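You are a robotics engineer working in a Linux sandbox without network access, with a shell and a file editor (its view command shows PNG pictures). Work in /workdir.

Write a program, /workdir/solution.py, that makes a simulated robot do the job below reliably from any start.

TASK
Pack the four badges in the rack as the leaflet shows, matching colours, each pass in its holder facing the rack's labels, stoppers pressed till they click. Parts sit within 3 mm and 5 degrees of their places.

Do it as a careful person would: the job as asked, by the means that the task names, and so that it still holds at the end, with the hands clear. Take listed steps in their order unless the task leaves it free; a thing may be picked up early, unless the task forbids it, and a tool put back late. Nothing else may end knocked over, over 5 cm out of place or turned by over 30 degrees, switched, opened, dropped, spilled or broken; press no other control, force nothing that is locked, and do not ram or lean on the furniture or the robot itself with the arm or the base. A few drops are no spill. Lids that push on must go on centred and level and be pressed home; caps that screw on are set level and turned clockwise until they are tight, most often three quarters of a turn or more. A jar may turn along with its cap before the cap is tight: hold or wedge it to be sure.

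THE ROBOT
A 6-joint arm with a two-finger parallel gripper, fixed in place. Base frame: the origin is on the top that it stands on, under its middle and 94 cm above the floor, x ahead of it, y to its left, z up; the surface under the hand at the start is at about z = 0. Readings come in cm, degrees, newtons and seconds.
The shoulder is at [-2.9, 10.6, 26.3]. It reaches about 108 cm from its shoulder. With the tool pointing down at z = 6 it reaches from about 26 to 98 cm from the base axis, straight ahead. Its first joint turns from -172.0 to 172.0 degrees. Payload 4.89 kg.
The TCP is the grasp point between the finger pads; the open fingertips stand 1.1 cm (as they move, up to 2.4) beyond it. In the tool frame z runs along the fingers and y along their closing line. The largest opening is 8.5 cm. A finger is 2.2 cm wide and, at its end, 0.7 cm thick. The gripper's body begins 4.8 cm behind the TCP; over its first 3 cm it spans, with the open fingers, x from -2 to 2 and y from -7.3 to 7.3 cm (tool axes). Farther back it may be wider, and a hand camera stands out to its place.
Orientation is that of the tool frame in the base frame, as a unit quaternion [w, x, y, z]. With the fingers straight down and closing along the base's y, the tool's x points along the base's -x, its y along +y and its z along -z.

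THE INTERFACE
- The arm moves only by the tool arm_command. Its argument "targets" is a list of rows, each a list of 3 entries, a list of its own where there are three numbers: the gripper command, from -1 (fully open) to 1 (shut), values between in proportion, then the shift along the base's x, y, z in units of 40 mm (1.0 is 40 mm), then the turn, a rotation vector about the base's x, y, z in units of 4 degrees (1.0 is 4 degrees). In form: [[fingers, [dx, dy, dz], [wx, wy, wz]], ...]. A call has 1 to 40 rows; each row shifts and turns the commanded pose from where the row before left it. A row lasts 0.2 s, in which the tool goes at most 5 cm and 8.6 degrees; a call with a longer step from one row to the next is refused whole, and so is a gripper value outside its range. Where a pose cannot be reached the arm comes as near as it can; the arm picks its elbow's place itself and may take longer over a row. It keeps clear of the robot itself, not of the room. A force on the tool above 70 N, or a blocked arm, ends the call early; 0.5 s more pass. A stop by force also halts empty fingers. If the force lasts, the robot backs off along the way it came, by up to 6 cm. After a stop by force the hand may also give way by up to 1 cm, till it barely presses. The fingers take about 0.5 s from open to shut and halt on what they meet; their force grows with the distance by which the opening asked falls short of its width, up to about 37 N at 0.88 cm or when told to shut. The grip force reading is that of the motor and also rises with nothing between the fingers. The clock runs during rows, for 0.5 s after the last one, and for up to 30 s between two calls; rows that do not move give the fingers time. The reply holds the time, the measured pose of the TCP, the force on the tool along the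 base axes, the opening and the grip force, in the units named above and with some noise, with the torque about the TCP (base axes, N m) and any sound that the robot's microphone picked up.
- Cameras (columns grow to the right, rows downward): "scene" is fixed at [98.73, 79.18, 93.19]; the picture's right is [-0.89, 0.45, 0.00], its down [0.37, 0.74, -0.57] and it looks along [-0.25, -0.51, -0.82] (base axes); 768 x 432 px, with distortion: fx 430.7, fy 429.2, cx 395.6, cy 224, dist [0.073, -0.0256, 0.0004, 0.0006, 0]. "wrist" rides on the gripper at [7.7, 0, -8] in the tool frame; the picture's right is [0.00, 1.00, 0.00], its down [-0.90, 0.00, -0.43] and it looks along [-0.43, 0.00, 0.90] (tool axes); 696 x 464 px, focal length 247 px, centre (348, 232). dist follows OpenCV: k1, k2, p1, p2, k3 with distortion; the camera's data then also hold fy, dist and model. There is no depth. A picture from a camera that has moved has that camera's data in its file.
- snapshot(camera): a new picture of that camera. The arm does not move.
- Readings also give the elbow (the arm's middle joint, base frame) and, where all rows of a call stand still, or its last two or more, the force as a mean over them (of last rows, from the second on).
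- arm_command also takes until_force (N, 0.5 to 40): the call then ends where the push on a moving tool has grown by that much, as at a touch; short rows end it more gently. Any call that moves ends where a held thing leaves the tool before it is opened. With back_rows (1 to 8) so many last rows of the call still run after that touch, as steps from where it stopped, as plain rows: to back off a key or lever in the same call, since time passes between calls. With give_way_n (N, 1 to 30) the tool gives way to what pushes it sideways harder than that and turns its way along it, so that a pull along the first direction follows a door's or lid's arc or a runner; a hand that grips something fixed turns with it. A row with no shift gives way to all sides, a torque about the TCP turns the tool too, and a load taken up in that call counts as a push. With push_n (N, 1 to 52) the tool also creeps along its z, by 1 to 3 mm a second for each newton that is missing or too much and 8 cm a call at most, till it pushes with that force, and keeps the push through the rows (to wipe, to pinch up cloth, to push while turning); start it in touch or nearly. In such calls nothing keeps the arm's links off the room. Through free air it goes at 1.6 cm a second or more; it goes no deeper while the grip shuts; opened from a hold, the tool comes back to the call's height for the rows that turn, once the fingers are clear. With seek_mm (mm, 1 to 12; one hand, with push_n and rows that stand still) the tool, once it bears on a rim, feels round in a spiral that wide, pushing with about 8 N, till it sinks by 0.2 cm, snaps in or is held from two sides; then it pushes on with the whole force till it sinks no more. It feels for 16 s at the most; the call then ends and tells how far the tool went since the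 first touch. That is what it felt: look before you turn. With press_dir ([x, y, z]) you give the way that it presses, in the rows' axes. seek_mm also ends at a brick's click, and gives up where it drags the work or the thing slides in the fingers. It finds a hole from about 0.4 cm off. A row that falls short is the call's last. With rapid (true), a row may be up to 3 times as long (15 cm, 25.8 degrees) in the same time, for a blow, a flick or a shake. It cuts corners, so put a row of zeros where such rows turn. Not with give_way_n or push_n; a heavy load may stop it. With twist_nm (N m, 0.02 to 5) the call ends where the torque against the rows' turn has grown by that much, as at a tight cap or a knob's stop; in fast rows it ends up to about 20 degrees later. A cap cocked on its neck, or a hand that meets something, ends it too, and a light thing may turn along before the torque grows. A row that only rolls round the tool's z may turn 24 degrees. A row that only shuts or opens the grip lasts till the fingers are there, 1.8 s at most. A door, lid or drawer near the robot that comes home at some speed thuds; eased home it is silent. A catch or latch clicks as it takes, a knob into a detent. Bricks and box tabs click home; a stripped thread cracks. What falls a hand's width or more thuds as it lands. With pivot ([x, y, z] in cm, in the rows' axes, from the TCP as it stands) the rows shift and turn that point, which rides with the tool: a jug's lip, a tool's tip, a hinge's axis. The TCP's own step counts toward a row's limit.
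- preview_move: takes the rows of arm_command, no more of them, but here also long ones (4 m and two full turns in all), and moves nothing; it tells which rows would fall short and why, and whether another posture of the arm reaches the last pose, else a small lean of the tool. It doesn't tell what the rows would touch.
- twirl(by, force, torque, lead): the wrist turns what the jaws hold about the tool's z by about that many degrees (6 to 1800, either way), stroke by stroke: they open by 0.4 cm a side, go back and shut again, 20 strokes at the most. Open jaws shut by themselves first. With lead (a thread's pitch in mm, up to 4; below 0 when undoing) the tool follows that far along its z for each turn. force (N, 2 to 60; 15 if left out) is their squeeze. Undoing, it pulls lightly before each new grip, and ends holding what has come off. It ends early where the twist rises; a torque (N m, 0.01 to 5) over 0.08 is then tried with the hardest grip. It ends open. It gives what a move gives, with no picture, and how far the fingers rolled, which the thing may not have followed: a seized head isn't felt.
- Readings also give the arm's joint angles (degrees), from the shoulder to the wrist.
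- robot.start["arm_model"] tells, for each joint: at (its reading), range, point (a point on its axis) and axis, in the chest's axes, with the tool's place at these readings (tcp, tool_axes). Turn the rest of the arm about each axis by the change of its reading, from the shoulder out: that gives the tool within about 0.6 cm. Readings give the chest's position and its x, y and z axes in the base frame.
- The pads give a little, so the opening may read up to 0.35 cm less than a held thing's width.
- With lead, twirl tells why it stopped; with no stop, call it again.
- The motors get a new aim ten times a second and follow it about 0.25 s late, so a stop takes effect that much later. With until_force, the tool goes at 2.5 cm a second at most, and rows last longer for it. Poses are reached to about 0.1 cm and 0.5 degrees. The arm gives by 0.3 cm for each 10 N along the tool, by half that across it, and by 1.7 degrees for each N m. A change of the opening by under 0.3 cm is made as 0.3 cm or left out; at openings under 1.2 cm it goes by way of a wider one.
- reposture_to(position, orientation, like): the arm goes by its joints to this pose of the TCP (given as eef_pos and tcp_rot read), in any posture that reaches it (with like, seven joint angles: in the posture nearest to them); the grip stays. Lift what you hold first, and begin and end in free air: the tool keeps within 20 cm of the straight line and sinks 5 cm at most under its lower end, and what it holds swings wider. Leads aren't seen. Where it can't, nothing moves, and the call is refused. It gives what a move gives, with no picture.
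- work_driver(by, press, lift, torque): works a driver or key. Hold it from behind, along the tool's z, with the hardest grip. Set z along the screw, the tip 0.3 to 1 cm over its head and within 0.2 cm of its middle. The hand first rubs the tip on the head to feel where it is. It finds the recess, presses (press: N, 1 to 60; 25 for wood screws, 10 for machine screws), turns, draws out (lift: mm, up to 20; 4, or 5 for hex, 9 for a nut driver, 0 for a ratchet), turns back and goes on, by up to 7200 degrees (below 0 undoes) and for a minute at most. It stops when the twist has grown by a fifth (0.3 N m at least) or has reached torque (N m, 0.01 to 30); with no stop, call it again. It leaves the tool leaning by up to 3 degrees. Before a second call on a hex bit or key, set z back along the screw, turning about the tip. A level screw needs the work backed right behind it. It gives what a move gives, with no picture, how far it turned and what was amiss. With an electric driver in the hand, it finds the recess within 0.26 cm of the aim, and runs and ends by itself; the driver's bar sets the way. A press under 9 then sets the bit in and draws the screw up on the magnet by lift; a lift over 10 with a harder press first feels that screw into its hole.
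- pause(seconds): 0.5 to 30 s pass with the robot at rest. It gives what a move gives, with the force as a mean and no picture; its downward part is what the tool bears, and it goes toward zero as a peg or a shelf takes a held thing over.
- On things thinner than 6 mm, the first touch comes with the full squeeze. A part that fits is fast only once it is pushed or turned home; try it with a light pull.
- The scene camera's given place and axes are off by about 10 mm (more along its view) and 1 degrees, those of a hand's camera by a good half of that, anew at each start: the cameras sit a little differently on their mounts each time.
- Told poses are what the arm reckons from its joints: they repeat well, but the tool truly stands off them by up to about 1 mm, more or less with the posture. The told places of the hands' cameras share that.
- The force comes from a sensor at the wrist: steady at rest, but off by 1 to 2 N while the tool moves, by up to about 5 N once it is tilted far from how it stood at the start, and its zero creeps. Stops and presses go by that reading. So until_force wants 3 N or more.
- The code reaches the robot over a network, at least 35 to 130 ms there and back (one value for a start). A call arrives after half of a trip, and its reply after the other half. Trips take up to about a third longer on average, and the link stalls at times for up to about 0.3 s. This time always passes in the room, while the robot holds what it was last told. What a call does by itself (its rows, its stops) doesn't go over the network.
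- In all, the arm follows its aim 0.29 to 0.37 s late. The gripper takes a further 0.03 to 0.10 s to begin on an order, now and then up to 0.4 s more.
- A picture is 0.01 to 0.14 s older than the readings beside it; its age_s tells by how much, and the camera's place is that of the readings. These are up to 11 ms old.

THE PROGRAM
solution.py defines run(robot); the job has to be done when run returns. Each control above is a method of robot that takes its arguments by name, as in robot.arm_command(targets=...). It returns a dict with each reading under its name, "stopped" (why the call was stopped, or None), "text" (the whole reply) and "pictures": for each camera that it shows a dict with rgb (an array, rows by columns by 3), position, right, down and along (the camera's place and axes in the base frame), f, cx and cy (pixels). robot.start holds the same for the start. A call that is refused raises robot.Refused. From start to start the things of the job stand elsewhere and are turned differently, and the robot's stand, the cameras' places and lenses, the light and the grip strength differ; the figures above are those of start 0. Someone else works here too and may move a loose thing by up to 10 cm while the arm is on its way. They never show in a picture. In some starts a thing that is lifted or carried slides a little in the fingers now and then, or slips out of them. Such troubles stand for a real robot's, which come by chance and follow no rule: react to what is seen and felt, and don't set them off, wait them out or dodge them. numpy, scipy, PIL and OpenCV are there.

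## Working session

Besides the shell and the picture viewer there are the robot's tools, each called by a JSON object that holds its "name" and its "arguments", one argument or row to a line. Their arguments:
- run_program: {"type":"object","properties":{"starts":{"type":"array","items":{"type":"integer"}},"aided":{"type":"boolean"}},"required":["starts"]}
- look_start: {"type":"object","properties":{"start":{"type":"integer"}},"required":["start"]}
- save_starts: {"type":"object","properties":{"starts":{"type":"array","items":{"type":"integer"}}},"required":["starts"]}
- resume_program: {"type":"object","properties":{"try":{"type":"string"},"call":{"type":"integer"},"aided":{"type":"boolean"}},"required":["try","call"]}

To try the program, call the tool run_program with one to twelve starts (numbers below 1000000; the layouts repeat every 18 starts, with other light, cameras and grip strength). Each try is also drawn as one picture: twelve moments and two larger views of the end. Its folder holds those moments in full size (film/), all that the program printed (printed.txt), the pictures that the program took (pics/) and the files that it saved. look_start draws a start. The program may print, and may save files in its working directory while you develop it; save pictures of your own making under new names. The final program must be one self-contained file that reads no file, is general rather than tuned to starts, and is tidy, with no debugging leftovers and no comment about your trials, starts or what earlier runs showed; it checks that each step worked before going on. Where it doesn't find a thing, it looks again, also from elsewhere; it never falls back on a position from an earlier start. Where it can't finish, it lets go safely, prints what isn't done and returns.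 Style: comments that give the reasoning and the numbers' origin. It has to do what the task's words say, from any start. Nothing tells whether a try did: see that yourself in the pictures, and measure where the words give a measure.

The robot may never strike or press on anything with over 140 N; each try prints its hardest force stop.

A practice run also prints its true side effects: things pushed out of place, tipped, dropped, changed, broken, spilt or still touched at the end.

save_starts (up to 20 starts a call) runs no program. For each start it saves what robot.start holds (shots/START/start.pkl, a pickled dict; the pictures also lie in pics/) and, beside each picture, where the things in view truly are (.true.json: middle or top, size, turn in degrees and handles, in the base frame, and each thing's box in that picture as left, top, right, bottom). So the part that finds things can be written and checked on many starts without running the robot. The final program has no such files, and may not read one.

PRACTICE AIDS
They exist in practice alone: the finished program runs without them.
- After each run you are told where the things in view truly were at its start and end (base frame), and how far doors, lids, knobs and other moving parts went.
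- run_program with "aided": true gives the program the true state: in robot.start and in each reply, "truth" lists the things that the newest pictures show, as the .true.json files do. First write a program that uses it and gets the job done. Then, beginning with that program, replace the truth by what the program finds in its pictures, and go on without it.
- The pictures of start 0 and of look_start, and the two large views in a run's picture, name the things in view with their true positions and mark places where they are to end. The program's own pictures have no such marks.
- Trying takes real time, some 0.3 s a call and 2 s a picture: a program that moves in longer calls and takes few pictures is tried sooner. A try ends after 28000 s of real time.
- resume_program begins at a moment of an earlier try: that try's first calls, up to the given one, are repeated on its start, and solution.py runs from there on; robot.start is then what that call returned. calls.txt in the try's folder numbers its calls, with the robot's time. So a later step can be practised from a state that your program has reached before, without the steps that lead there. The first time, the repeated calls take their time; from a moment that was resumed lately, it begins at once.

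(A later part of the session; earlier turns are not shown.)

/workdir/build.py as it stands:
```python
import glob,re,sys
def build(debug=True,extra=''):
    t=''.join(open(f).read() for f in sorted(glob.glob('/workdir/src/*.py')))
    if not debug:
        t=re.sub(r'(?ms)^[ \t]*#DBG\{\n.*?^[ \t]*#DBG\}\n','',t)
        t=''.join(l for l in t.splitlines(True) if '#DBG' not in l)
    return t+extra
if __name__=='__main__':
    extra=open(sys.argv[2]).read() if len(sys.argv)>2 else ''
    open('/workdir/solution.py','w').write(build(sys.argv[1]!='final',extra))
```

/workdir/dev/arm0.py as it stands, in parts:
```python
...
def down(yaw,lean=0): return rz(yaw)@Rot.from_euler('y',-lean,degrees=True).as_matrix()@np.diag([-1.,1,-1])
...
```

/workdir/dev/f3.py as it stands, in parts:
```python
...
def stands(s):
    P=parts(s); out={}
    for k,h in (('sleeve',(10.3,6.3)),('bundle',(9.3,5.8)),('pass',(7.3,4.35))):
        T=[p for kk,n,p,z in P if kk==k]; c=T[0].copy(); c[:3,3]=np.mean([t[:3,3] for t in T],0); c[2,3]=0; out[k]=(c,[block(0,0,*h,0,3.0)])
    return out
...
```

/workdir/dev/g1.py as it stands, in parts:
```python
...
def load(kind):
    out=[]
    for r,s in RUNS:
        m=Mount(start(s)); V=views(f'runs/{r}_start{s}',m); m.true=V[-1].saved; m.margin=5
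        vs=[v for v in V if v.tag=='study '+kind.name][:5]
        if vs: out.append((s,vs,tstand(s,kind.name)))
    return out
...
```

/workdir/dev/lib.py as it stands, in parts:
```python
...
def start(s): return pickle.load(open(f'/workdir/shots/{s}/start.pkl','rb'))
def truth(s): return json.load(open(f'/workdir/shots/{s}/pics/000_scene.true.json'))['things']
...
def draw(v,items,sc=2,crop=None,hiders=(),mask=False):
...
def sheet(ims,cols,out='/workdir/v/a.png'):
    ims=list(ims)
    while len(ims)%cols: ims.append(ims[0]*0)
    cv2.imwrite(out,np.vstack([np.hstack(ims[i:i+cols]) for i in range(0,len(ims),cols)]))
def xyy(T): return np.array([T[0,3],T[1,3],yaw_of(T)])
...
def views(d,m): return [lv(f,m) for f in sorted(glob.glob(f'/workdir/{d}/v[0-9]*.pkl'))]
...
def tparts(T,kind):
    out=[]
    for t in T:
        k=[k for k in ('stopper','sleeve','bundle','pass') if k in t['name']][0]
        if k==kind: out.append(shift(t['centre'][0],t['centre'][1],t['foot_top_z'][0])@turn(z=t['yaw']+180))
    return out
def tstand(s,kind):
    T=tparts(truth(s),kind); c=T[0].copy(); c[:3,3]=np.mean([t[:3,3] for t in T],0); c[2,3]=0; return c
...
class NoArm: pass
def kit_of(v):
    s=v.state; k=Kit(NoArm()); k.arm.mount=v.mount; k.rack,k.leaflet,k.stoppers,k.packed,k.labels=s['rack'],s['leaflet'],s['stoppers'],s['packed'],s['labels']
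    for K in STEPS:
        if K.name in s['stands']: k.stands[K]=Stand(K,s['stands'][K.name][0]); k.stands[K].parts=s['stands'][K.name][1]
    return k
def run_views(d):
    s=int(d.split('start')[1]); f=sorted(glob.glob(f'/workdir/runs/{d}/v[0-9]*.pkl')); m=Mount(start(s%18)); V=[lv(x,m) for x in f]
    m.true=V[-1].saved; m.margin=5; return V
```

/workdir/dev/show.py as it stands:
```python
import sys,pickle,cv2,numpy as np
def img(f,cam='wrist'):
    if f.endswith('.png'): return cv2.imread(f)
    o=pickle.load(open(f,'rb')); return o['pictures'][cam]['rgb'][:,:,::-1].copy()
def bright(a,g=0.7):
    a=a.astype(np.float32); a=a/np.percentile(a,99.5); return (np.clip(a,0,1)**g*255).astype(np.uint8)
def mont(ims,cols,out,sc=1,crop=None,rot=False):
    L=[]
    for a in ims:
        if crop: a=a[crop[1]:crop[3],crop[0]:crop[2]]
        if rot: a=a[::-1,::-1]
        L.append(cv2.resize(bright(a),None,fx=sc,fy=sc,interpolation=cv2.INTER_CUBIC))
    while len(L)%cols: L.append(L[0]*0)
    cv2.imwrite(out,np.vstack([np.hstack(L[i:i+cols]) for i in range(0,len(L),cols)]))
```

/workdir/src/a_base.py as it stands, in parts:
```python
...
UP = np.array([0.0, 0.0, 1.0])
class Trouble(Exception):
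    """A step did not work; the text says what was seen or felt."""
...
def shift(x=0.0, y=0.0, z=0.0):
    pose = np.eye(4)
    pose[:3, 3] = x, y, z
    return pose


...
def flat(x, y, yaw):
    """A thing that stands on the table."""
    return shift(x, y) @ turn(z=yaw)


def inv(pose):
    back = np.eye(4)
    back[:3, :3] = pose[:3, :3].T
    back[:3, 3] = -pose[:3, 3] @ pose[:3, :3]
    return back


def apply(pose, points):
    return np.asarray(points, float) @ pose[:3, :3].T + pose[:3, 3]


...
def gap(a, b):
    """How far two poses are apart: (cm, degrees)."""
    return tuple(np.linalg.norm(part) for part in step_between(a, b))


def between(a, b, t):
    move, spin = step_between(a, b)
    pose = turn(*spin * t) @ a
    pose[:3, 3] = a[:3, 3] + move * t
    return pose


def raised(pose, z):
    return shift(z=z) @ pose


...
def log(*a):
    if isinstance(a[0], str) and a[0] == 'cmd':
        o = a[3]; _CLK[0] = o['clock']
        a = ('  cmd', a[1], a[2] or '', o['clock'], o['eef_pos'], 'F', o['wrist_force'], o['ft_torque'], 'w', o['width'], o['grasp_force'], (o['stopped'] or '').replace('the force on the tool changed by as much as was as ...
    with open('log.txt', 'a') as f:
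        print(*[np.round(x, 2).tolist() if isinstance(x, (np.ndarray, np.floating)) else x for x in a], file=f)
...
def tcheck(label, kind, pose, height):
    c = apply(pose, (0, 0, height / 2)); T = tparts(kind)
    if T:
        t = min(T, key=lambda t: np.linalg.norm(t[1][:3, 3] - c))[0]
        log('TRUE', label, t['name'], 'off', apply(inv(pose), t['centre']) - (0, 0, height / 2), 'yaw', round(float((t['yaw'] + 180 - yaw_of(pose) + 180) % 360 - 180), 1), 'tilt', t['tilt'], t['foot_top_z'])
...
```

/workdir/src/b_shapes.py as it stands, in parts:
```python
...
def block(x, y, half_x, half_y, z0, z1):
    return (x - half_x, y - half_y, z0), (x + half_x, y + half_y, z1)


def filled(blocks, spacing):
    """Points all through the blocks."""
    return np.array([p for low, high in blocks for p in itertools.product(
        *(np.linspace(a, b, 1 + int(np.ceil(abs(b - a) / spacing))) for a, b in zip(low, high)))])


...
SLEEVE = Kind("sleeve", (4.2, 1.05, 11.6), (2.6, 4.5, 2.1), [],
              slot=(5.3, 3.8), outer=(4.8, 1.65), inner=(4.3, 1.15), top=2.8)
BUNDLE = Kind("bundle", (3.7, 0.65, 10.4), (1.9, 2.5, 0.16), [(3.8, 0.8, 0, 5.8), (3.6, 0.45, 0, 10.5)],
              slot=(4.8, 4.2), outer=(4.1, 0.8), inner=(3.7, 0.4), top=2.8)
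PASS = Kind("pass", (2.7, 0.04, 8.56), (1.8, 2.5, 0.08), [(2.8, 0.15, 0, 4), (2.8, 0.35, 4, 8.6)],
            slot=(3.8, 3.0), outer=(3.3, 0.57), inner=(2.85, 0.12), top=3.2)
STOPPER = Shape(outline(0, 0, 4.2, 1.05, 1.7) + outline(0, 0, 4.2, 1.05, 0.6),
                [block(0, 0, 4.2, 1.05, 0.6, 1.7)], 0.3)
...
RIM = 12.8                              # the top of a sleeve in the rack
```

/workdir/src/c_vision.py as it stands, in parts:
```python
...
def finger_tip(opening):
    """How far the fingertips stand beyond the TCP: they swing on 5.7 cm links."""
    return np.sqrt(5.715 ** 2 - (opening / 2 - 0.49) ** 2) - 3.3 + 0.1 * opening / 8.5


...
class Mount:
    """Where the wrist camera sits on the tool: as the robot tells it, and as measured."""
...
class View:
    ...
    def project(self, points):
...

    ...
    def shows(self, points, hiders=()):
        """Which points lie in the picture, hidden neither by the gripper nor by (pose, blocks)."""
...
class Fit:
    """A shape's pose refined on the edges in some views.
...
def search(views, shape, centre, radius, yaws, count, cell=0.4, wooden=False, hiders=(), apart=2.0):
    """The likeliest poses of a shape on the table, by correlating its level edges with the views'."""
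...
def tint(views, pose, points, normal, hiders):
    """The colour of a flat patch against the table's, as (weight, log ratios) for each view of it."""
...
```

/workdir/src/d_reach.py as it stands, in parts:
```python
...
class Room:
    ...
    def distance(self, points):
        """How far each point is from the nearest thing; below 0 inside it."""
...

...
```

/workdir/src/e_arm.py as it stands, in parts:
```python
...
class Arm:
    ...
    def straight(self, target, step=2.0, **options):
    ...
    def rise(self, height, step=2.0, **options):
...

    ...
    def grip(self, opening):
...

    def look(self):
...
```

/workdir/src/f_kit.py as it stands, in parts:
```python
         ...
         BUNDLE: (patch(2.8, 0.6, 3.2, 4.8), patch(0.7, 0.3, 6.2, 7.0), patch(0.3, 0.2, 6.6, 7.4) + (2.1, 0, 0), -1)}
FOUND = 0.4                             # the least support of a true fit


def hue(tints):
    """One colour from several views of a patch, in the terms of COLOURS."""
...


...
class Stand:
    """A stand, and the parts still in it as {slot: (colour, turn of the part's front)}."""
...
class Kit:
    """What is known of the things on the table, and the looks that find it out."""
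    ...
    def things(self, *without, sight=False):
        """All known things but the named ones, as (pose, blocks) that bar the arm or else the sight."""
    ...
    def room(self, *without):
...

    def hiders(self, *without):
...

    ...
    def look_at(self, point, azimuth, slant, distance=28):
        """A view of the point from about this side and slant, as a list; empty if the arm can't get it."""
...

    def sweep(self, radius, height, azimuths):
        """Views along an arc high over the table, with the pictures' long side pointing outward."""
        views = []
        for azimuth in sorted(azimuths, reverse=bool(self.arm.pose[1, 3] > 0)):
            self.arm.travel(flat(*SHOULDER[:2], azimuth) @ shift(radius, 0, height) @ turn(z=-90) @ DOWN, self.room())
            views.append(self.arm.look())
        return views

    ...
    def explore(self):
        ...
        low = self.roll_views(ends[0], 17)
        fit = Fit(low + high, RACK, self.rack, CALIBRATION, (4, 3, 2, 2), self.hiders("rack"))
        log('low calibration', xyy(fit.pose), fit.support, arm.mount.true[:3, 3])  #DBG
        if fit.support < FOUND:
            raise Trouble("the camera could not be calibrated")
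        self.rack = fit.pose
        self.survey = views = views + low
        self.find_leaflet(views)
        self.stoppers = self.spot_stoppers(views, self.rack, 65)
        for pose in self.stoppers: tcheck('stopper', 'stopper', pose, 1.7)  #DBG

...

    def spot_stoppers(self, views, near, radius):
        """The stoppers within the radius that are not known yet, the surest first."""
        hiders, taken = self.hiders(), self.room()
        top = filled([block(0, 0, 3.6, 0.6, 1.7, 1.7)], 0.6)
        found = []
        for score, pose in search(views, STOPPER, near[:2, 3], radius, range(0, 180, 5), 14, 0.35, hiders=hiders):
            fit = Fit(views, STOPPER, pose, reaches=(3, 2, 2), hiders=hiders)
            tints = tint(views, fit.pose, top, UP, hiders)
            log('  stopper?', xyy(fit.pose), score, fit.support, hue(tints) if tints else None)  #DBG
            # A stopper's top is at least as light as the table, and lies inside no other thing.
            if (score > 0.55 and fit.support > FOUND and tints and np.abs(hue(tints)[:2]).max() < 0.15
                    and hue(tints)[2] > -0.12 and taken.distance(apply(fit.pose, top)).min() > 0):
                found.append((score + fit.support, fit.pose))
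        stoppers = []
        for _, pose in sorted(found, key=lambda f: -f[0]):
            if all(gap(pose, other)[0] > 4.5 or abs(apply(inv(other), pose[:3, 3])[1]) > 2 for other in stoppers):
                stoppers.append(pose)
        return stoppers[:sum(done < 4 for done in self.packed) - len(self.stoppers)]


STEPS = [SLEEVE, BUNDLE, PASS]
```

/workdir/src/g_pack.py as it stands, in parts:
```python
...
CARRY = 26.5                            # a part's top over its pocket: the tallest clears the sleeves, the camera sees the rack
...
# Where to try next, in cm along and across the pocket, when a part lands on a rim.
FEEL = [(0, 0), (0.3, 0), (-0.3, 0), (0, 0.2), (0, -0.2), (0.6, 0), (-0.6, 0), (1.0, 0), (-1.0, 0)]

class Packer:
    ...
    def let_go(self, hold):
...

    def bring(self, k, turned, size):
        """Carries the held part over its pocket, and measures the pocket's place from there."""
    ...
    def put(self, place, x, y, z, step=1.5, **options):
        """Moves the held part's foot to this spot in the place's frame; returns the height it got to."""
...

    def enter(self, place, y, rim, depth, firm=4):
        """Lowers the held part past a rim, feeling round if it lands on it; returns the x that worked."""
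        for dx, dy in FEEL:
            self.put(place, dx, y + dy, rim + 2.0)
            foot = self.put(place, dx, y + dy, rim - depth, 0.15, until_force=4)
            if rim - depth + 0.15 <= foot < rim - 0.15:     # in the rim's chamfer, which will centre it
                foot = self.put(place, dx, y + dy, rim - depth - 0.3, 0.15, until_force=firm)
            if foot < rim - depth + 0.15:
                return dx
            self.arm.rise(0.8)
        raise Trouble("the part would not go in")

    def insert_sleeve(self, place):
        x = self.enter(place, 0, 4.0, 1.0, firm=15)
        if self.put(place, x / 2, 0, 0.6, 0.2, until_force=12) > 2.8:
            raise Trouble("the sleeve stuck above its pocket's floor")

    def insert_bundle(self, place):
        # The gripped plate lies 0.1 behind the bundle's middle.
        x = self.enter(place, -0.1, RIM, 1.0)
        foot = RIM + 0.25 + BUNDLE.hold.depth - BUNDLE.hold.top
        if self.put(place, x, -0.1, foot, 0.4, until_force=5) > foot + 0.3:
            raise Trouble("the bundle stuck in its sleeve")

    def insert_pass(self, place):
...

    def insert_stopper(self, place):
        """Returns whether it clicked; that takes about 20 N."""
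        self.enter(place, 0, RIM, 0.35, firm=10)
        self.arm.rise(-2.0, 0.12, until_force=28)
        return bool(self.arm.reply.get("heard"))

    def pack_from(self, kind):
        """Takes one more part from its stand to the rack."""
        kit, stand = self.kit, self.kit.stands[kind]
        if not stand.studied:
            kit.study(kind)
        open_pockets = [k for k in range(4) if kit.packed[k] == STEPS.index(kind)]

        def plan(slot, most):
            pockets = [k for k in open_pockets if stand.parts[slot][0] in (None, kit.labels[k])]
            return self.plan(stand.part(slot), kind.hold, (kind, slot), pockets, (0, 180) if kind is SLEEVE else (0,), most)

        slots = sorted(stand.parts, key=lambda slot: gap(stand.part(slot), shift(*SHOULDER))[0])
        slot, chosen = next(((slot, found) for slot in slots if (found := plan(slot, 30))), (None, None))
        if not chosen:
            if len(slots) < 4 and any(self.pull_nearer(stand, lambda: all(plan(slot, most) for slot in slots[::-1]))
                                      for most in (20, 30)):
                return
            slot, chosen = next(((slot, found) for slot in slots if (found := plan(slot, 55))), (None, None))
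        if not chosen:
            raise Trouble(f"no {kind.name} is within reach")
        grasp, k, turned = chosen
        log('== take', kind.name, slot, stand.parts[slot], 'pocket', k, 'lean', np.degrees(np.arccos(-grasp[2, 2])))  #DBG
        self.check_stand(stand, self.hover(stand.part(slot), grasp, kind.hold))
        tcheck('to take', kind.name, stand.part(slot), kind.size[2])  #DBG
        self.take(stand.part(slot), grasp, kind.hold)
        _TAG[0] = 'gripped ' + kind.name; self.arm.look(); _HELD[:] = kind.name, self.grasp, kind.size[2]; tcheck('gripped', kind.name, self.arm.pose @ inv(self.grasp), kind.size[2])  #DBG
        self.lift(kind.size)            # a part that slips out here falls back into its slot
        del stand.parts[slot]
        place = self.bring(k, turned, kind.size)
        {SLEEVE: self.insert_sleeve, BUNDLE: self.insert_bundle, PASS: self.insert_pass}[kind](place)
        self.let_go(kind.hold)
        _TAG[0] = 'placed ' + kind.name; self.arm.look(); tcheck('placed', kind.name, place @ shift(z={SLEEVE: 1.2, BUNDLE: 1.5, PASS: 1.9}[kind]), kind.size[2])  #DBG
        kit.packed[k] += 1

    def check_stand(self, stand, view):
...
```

```bash
cd /workdir/dev; cat > s1.py <<'E'
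from lib import *
C=pickle.load(open('cal2.pkl','rb'))
for n in range(18):
    _,rack,leaf=C[n]
    P=[xyy(inv(rack)@p)[:2] for p in tparts(truth(n),'stopper')]
    S=[xyy(inv(rack)@tstand(n,k))[:2] for k in ('sleeve','bundle','pass')]
    print(n,'rack',xyy(rack).round(),'stop',*[p.round().astype(int) for p in P],'stands',*[p.round().astype(int) for p in S],'leaf',xyy(inv(rack)@leaf).round())
E
python s1.py
```

```text
0 rack [ 81.  30. -90.] stop [-19 -22] [ 27 -28] [  6 -21] [ 11 -11] stands [34 -6] [-35 -15] [-15 -13] leaf [ -9. -35.   8.]
1 rack [ 85.  20. -90.] stop [ 3 -8] [13 10] [ 15 -21] [ 15 -10] stands [ 34 -16] [-33   1] [ -1 -22] leaf [ -1. -31.  -1.]
2 rack [ 74.  39. -45.] stop [ 18 -20] [ 29 -23] [  5 -13] [  5 -24] stands [37 -4] [-36   1] [ -7 -12] leaf [  2. -35.  -1.]
3 rack [ 75. -20. -90.] stop [ 14 -11] [ -8 -25] [  1 -23] [47  8] stands [ 37 -12] [-33  -7] [-14 -13] leaf [ -5. -32.   2.]
4 rack [ 45. -20.  -0.] stop [ 15 -16] [ 40 -18] [ 28 -15] [  4 -13] stands [41  4] [-33 -15] [-13 -15] leaf [  3. -28.  -1.]
5 rack [  89.  -25. -135.] stop [ 16 -26] [ 36 -27] [-10 -27] [  5 -18] stands [37  1] [-34 -13] [-11 -16] leaf [ -5. -33.  -0.]
6 rack [ 75.  25. -90.] stop [  3 -15] [ 33 -21] [ 20 -25] [29 15] stands [34 -6] [-35  -6] [-12 -22] leaf [ -8. -33.   1.]
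7 rack [ 74.  46. -45.] stop [ 12 -22] [  3 -18] [ 20 -13] [20 14] stands [ 37 -10] [-34   4] [-15 -20] leaf [  5. -34.   1.]
8 rack [ 85.  20. -91.] stop [ 16 -24] [ 25 -22] [39  7] [  1 -25] stands [ 37 -10] [-34 -14] [-12 -13] leaf [ -1. -35.   0.]
9 rack [  82.  -25. -135.] stop [-15 -24] [ 17 -21] [ 29 -21] [  5 -26] stands [36  1] [-36  -1] [-15 -15] leaf [  6. -33.  -6.]
10 rack [ 80.  20. -90.] stop [  3 -22] [ 5 -9] [ 21 -26] [ 18 -15] stands [ 35 -14] [-36  -4] [-13 -21] leaf [  9. -34.  -2.]
11 rack [  75.  -46. -135.] stop [-14 -24] [ -2 -19] [  5 -19] [ 17 -15] stands [40 -3] [-36  -9] [-15 -11] leaf [ -2. -35.  -2.]
12 rack [ 40.  45. -90.] stop [  4 -12] [ 13 -12] [ 33 -18] [  1 -28] stands [41  4] [-35   2] [-12 -16] leaf [ -4. -35.   2.]
13 rack [ 86.  30. -90.] stop [-10 -27] [35  9] [ 10 -13] [ 19 -26] stands [ 37 -17] [-35  -6] [ -8 -13] leaf [ 11. -33.  -1.]
14 rack [ 67.  39. -45.] stop [38 11] [ 17 -11] [  7 -10] [ 32 -23] stands [35 -8] [-36 -15] [ -9 -17] leaf [  2. -31.   9.]
15 rack [ 75.  20. -90.] stop [25 14] [  3 -25] [  1 -11] [ 18 -10] stands [ 37 -14] [-36  -4] [-16 -20] leaf [ -5. -33.   6.]
16 rack [ 86.  20. -90.] stop [  7 -21] [ 23 -20] [ 38 -21] [  9 -11] stands [36 -5] [-36  -4] [ -8 -16] leaf [  6. -35.  -5.]
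17 rack [ 80.  25. -90.] stop [ 21 -18] [ 19 -32] [  1 -19] [ 10 -10] stands [ 38 -10] [-36  -7] [-13 -14] leaf [-11. -26.   3.]
```

```bash
cd /workdir; grep "stopper?" runs/022_start0/log.txt | head -8 | cut -c1-200; cd dev; cat > s2.py <<'E'
from lib import *
import os; os.chdir('/tmp')
V=run_views('022_start0'); k=kit_of(V[16]); P=[p for p in tparts(truth(0),'stopper')][0]; print(xyy(P), [v.tag for v in V[:17]])
P=flat(*xyy(P)); k.stoppers=[]; H=k.hiders()
ims=[]
for v in V[:15]:
    pts=apply(P,STOPPER.points); s=v.shows(pts,H).mean()
    f=Fit([v],STOPPER,P,hiders=H); print(round(s,2),round(f.support,2),end=' | ')
    if s>0.2:
        u=v.project(P[:3,3]); u=np.clip(u,(40,40),(650,420)).round(); ims.append(draw(v,[],3,(u[0]-40,u[1]-40,u[0]+40,u[1]+40)))
print(Fit(V[:15],STOPPER,P,hiders=H).support, search(V[:15],STOPPER,P[:2,3],3,range(0,180,5),1,.35,hiders=H)[0][0], hue(tint(V[:15],P,filled([block(0, 0, 3.6, 0.6, 1.7, 1.7)], 0.6),UP,H)))
sheet(ims,4)
E
python s2.py
```

```text
  stopper? [70.13, 18.61, 30.63] 0.87 0.85 [-0.03, 0.06, 0.16]
  stopper? [60.25, 23.7, 96.64] 0.75 0.93 [-0.03, 0.06, 0.19]
  stopper? [19.47, 30.46, 0.89] 0.72 0.46 [0.02, 0.16, -2.79]
  stopper? [52.99, 3.42, 102.72] 0.67 0.8 [-0.03, 0.07, 0.07]
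  stopper? [16.36, 30.43, -0.12] 0.63 0.32 [0.0, 0.11, -2.77]
  stopper? [62.35, 23.74, 96.7] 0.62 0.14 [-0.01, 0.01, -0.27]
  stopper? [75.88, 12.23, 89.74] 0.59 0.04 [-0.01, 0.01, -0.44]
  stopper? [71.67, 19.53, 30.67] 0.57 0.11 [-0.03, 0.06, 0.16]
[58.9 48.8 62. ] ['survey', 'survey', 'survey', 'survey', 'survey', 'survey', 'survey', 'high', 'high', 'high', 'high', 'low', 'low', 'low', 'low', 'study sleeve', 'study sleeve']
1.0 0.71 | 1.0 0.8 | 1.0 0.67 | 0.0 0.0 | 0.0 0.0 | 0.0 0.0 | 0.0 0.0 | 0.75 0.97 | 0.0 0.0 | 1.0 0.75 | 0.66 0.93 | 0.24 0.62 | 0.66 0.76 | 0.0 0.0 | 0.0 0.0 | 0.8334316677517362 0.535890519618988 [-0.03  0.05  0.13]
```

View /workdir/v/a.png

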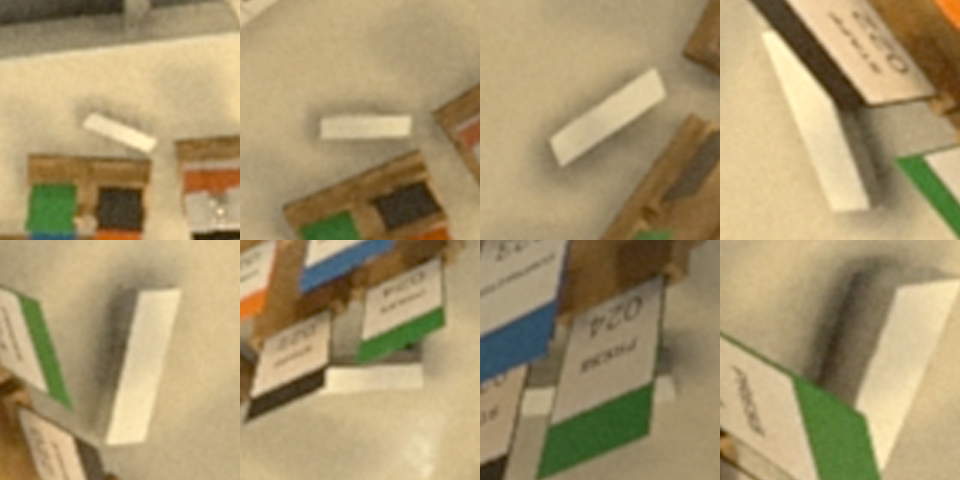

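```bash
cd /workdir; for d in runs/*; do n=$(ls $d/v[0-9]*.pkl 2>/dev/null | wc -l); echo -n "$(basename $d):$n "; done; echo; ls data | head; cat dev/g3.py | head -30
```

```text
002_start4:0 003_start4:0 004_start4:0 005_start4:0 006_start4:0 007_start4:0 008_start4:0 009_start4:0 010_start4:0 011_start4:0 012_start0:0 012_start1:0 012_start2:0 012_start3:0 012_start4:0 012_start5:0 012_start6:0 012_start7:0 012_start8:0 013_start10:0 013_start11:0 013_start12:0 013_start13:0 013_start14:0 013_start15:0 013_start16:0 013_start17:0 013_start9:0 014_start0:7 014_start1:7 014_start2:7 014_start3:7 014_start4:7 014_start5:7 014_start6:7 014_start7:7 014_start8:7 015_start10:7 015_start11:7 015_start12:7 015_start13:7 015_start14:7 015_start15:7 015_start16:7 015_start17:7 015_start9:7 016_start4:20 017_start4:35 018_start4:0 019_start4:76 020_start0:33 020_start1:86 020_start12:21 020_start6:52 021_start0:45 022_start0:93 
s0
s1
s10
s11
s12
s13
s14
s15
s16
s17
from lib import *
import re
RUNS=[('019',4),('020',0),('020',1),('020',6),('020',12)]
K={k.name:k for k in STEPS}
def hovers():
    out=[]
    for r,s in RUNS:
        m=Mount(start(s)); V=views(f'runs/{r}_start{s}',m); m.true=V[-1].saved; m.margin=5; slid=set()
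        for l in open(f'/workdir/runs/{r}_start{s}/log.txt'):
            if l.startswith('look'): n=int(l.split()[1])
            if l.startswith('== take') and 'stopper' not in l: kind=K[l.split()[2]]
            if l.startswith('== slide'): slid.add(l.split()[2])
            if l.startswith('stand check') and kind.name not in slid:
                T=tstand(s,kind.name); v=V[n]
                here=[p for p in tparts(v.truth,kind.name)]
                gone=[p for p in here if np.linalg.norm(p[:2,3]-T[:2,3])>9]
                full=[sl for sl in kind.slots if any(np.linalg.norm(p[:2,3]-apply(T,(*sl,0))[:2])<1.5 for p in here)]
                out.append((s,kind,v,T,full))
    return out
def model(kind,base,outer,inner,foot,slotfoot,inn):
    edges=outline(0,0,*base,1.0)+(outline(0,0,*base,0.0) if foot else []); blocks=[block(0,0,*base,-1,1.0)]
    for x,y in kind.slots:
        edges+=outline(x,y,*outer,kind.top)+(outline(x,y,*inner,kind.top) if inn else [])+(outline(x,y,*outer,1.0) if slotfoot else []); blocks+=walls(x,y,outer,inner,kind.top)
    return Shape(edges,blocks)
P={SLEEVE:((10.33,6.25),(4.8,1.65),(4.3,1.15)),BUNDLE:((9.15,5.85),(4.1,.8),(3.7,.4)),PASS:((7.35,4.45),(3.3,.57),(2.85,.12))}
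def hid(kind,T,full):
    if kind is SLEEVE: return []
    bl=[block(0,0,3.8,.8,0,5.8),block(0,0,3.6,.45,0,10.5)] if kind is BUNDLE else [block(0,0,2.8,.15,0,4),block(0,0,2.8,.35,4,8.6)]
    return [(T@shift(*sl,1),bl) for sl in full]
```

```bash
cd /workdir/dev; cat > s3.py <<'E'
from lib import *
import os
C=pickle.load(open('cal2.pkl','rb')); os.chdir('/tmp')
T_,F_=[],[]
for n in range(18):
    m=Mount(start(n)); V=views(f'runs/{"014" if n<9 else "015"}_start{n}',m)
    mt,rack,leaf=C[n]; m.true=mt.true if hasattr(mt,'true') else mt; m.margin=5
    k=Kit(NoArm()); k.rack,k.leaflet=rack,leaf
    for K in STEPS: k.stands[K]=Stand(K,tstand(n,K.name))
    hiders,taken=k.hiders(),k.room(); top=filled([block(0, 0, 3.6, 0.6, 1.7, 1.7)], 0.6)
    P=[flat(*xyy(p)) for p in tparts(truth(n),'stopper')]; got=set()
    for score,pose in search(V,STOPPER,rack[:2,3],65,range(0,180,5),30,0.35,hiders=hiders):
        fit=Fit(V,STOPPER,pose,hiders=hiders); t=tint(V,fit.pose,top,UP,hiders)
        if not t: continue
        h=hue(t); d=[gap(p,fit.pose)[0] for p in P]; j=int(np.argmin(d)); ok=taken.distance(apply(fit.pose,top)).min()
        r=(n,round(float(score),2),round(float(fit.support),2),h.round(2).tolist(),round(float(ok),1),round(float(d[j]),1))
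        if d[j]<0.5:
            if j not in got: T_.append(r)
            got.add(j)
        elif np.abs(h[:2]).max()<0.2 and h[2]>-0.2 and ok>-0.5: F_.append(r)
    if len(got)<4: print('missed',n,[xyy(P[j]) for j in range(4) if j not in got])
print('low score',sorted(T_,key=lambda r:r[1])[:4]); print('low support',sorted(T_,key=lambda r:r[2])[:4]); print('dark',sorted(T_,key=lambda r:r[3][2])[:4]); print('hue',sorted(T_,key=lambda r:-np.abs(r[3][:2]).max())[:3])
print('false',*sorted(F_,key=lambda r:-r[2])[:10],sep='\n')
E
python s3.py
```

```text
missed 0 [array([58.9, 48.8, 62. ]), array([  70.1,   18.6, -149. ])]
missed 6 [array([  90. ,   -4.3, -142. ])]
missed 8 [array([ 91.4, -19.4, -99. ])]
missed 9 [array([75.6,  2.5, 29. ])]
missed 13 [array([94.6, -5.3, 87. ]), array([  72.7,   20.3, -167. ])]
missed 15 [array([89.5, -4.6, -4. ])]
low score [(7, 0.66, 0.73, [-0.0, 0.03, 0.14], 1.7, 0.3), (3, 0.67, 0.74, [-0.04, 0.08, 0.11], 1.7, 0.2), (1, 0.71, 0.89, [-0.02, 0.05, 0.21], 1.7, 0.1), (12, 0.77, 0.72, [0.03, -0.02, 0.12], 1.7, 0.2)]
low support [(4, 0.84, 0.66, [0.01, 0.03, 0.09], 1.7, 0.1), (17, 0.86, 0.68, [-0.02, 0.03, 0.15], 1.7, 0.1), (3, 0.85, 0.7, [-0.03, 0.06, 0.19], 1.7, 0.1), (12, 0.77, 0.72, [0.03, -0.02, 0.12], 1.7, 0.2)]
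dark [(2, 0.8, 0.86, [-0.02, 0.04, 0.06], 1.7, 0.1), (6, 0.79, 0.8, [0.01, -0.0, 0.06], 1.7, 0.3), (10, 0.82, 0.79, [0.04, -0.02, 0.06], 1.7, 0.1), (14, 0.88, 0.83, [-0.02, 0.01, 0.06], 1.7, 0.1)]
hue [(3, 0.67, 0.74, [-0.04, 0.08, 0.11], 1.7, 0.2), (9, 0.82, 0.82, [-0.04, 0.07, 0.24], 1.7, 0.3), (3, 0.85, 0.7, [-0.03, 0.06, 0.19], 1.7, 0.1)]
false
(9, 0.79, 0.85, [-0.03, 0.08, 0.04], 1.7, 0.5)
(6, 0.72, 0.82, [-0.01, 0.01, 0.2], 1.7, 0.6)
(0, 0.82, 0.8, [-0.01, 0.02, 0.14], 1.7, 0.5)
(13, 0.79, 0.79, [-0.03, 0.06, 0.2], 1.7, 0.5)
(0, 0.82, 0.73, [-0.01, 0.03, 0.17], 1.7, 0.5)
(15, 0.75, 0.66, [-0.03, 0.06, 0.2], 1.7, 0.6)
(13, 0.73, 0.62, [-0.04, 0.08, 0.13], 1.7, 0.6)
(16, 0.6, 0.62, [0.0, -0.05, 0.5], 1.7, 52.2)
(8, 0.76, 0.59, [-0.01, 0.02, 0.17], 1.7, 0.9)
(1, 0.49, 0.57, [-0.02, 0.03, 0.18], 1.7, 1.1)
```

```bash
cd /workdir; cp -r src /tmp/src_bak_022; python - <<'E'
import re
p='src/f_kit.py'; t=open(p).read()
old=t[t.index("    def spot_stoppers"):t.index("\n\nSTEPS =")]
new='''    def spot_stoppers(self, views, near, radius):
        """Adds the stoppers within the radius that are not known yet, the surest first."""
        hiders, taken = self.hiders(), self.room()
        top = filled([block(0, 0, 3.6, 0.6, 1.7, 1.7)], 0.6)
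        found = []
        for score, pose in search(views, STOPPER, near[:2, 3], radius, range(0, 180, 5), 30, 0.35, hiders=hiders):
            fit = Fit(views, STOPPER, pose, hiders=hiders)
            tints = tint(views, fit.pose, top, UP, hiders)
            if fit.support > 0.4: log('  stopper?', xyy(fit.pose), score, fit.support, hue(tints) if tints else None)  #DBG
            # A stopper's top is white, at least as light as the table, and lies inside no other thing.
            if (fit.support > SURE and tints and np.abs(hue(tints)[:2]).max() < 0.15 and hue(tints)[2] > -0.1
                    and taken.distance(apply(fit.pose, top)).min() > 0):
                found.append((score + fit.support, fit.pose))
        for _, pose in sorted(found, key=lambda f: -f[0]):
            if (len(self.stoppers) < sum(done < 4 for done in self.packed)
                    and self.room().distance(apply(pose, top)).min() > 0):
                self.stoppers.append(pose)

    def seek_stoppers(self):
        """Looks for a missing stopper: from high up again, then more closely all round the rack."""
        _TAG[0] = 'seek'  #DBG
        self.spot_stoppers(self.sweep(60, 50, range(-100, 101, 25)), self.rack, 75)
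        for y, x in itertools.product((-20, 10), (0, 30, -30, 55, -55)):
            if not self.stoppers:
                spot = self.rack @ shift(x, y)
                self.spot_stoppers(self.look_over(spot), spot, 24)
        if not self.stoppers:
            raise Trouble("a stopper was not found")
'''
t=t.replace(old,new)
t=t.replace("        self.stoppers = self.spot_stoppers(views, self.rack, 65)\n","        self.spot_stoppers(views, self.rack, 65)\n")
t=t.replace("FOUND = 0.4                             # the least support of a true fit\n",
"# The least support of a fit: of the rack, which nothing else resembles, and of the smaller things.\nFOUND, SURE = 0.4, 0.55\n")
t=t.replace('''    def sweep(self, radius''','''    def look_over(self, pose):
        """A view from nearly straight above, leaning to the robot's side."""
        return self.look_at(pose[:3, 3], np.degrees(np.arctan2(-pose[1, 3], -pose[0, 3])), 10, 34)

    def sweep(self, radius''')
open(p,'w').write(t)

p='src/g_pack.py'; t=open(p).read()
old=t[t.index("    def enter("):t.index("    def insert_sleeve")]
new='''    def enter(self, place, y, rim, depth, firm=4):
        """Lowers the held part past a rim, feeling round if it lands on it; returns the x that worked."""
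        for attempt, (dx, dy) in enumerate(FEEL):
            self.put(place, dx, y + dy, rim + 2.0)
            foot = self.put(place, dx, y + dy, rim - depth, 0.15, until_force=4)
            if rim - depth + 0.15 <= foot < rim - 0.15:     # in the rim's chamfer, which will centre it
                foot = self.put(place, dx, y + dy, rim - depth - 0.3, 0.15, until_force=firm)
            if foot < rim - depth + 0.15:
                return dx
            self.arm.rise(1.2)
            if attempt == 0:
                self.gauge(place, rim)
        raise Trouble("the part would not go in")

    def gauge(self, place, rim):
        """Sets the held part down on the rim's front wall, to feel how far it has slid in the fingers."""
        self.put(place, 0, 0.9, rim + 2.0)
        foot = self.put(place, 0, 0.9, rim - 0.4, 0.15, until_force=4)
        log('! gauge', foot - rim)  #DBG
        if foot > rim + 0.1:
            self.grasp = raised(self.grasp, foot - rim)
        self.arm.rise(1.0)

'''
t=t.replace(old,new)
t=t.replace("FEEL = [(0, 0), (0.3, 0),","FEEL = [(0, 0), (0, 0), (0.3, 0),")
old=t[t.index("    def insert_stopper("):t.index("    def pack_from")]
new='''    def insert_stopper(self, place):
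        """Returns whether it clicked; that takes about 20 N."""
        self.enter(place, 0, RIM, 0.35, firm=10)
        self.arm.rise(-2.0, 0.12, until_force=28)
        return bool(self.arm.reply.get("heard"))

    def press(self, opening, height, force):
        """Lowers the empty fingertips to a height, or until they press with a force.  Returns how low they got."""
        def tips():
            return apply(arm.pose, [(x, 0, finger_tip(opening)) for x in (-1.1, 1.1)])[:, 2].min()

        arm = self.arm
        arm.grip(opening)
        start = arm.aim
        arm.rise(height - tips(), 0.25, until_force=force)
        reached, heard = tips(), arm.reply.get("heard")
        log('   pressed', reached, heard)  #DBG
        arm.straight(start)
        return reached, heard

    def install(self, kind, k, turned):
        """Puts the held part in at pocket k, lets go of it, and feels that it has gone all the way down."""
        insert = {SLEEVE: self.insert_sleeve, BUNDLE: self.insert_bundle, PASS: self.insert_pass, STOPPER: self.insert_stopper}[kind]
        for retries_left in (2, 1, 0):
            place = self.bring(k, turned, kind.size)
            try:
                clicked = insert(place)
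                break
            except Trouble as trouble:
                log('! insert', trouble)  #DBG
                if not self.arm.held:
                    raise
                self.arm.straight(place @ shift(z=CARRY - kind.size[2]) @ self.grasp, step=1)
                if not retries_left:
                    raise
        self.let_go(kind.hold)
        self.kit.packed[k] += 1
        if kind is STOPPER:
            top = RIM + 1.1
            reached = top if clicked else self.press(0, top - 1.5, 30)[0]
        else:
            # Half open, the fingertips bear on a sleeve's two walls; shut, they fit in between.
            top = RIM
            reached, _ = self.press(1.2, top - 0.6, 15) if kind is SLEEVE else self.press(0, top - 0.5, 6)
        _TAG[0] = 'placed ' + kind.name; self.arm.look(); tcheck('placed', kind.name, place @ shift(z={SLEEVE: 1.2, BUNDLE: 1.5, PASS: 1.9, STOPPER: 12.2}[kind]), kind.size[2])  #DBG
        if reached > top + 0.3:
            raise Trouble(f"a {kind.name} stands {reached - top:.1f} cm too high")

'''
t=t.replace(old,new)
open(p,'w').write(t)
E
grep -n "STOPPER" src/*.py | cut -c1-150
```

```text
src/b_shapes.py:96:STOPPER = Shape(outline(0, 0, 4.2, 1.05, 1.7) + outline(0, 0, 4.2, 1.05, 0.6),
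src/b_shapes.py:98:STOPPER_SIZE = (4.2, 1.05, 1.7)
src/b_shapes.py:100:STOPPER_HOLD = Hold(1.7, 0.95, 4.0, 2.1)
src/f_kit.py:265:        for score, pose in search(views, STOPPER, near[:2, 3], radius, range(0, 180, 5), 30, 0.35, hiders=hiders):
src/f_kit.py:266:            fit = Fit(views, STOPPER, pose, hiders=hiders)
src/g_pack.py:172:        insert = {SLEEVE: self.insert_sleeve, BUNDLE: self.insert_bundle, PASS: self.insert_pass, STOPPER: self.insert_stopper}[kind
src/g_pack.py:187:        if kind is STOPPER:
src/g_pack.py:194:        _TAG[0] = 'placed ' + kind.name; self.arm.look(); tcheck('placed', kind.name, place @ shift(z={SLEEVE: 1.2, BUNDLE: 1.5, PAS
src/g_pack.py:289:        kit, hold = self.kit, STOPPER_HOLD
src/g_pack.py:300:        place = self.bring(k, turned, STOPPER_SIZE)
src/g_pack.py:306:    def take_stopper(self, n, grasp, slack, opening=STOPPER_HOLD.opening):
src/g_pack.py:307:        kit, hold = self.kit, STOPPER_HOLD._replace(opening=opening)
src/g_pack.py:310:        (_, guess), = search([view], STOPPER, pose[:2, 3], 1.5, yaw_of(pose) + np.arange(-12, 13, 2), 1, 0.12, hiders=hiders)
src/g_pack.py:311:        fit = Fit([view], STOPPER, guess, hiders=hiders)
src/g_pack.py:322:        self.lift(STOPPER_SIZE)
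src/g_pack.py:331:            for grasp in grasps(STOPPER_HOLD, 55):
src/g_pack.py:346:                    and room.admits([raised(goal, z) @ next(grasps(STOPPER_HOLD, 0)) for z in (1.5, 12)], 8.5, 1.5)):
src/g_pack.py:354:        self.let_go(STOPPER_HOLD._replace(opening=opening))
```

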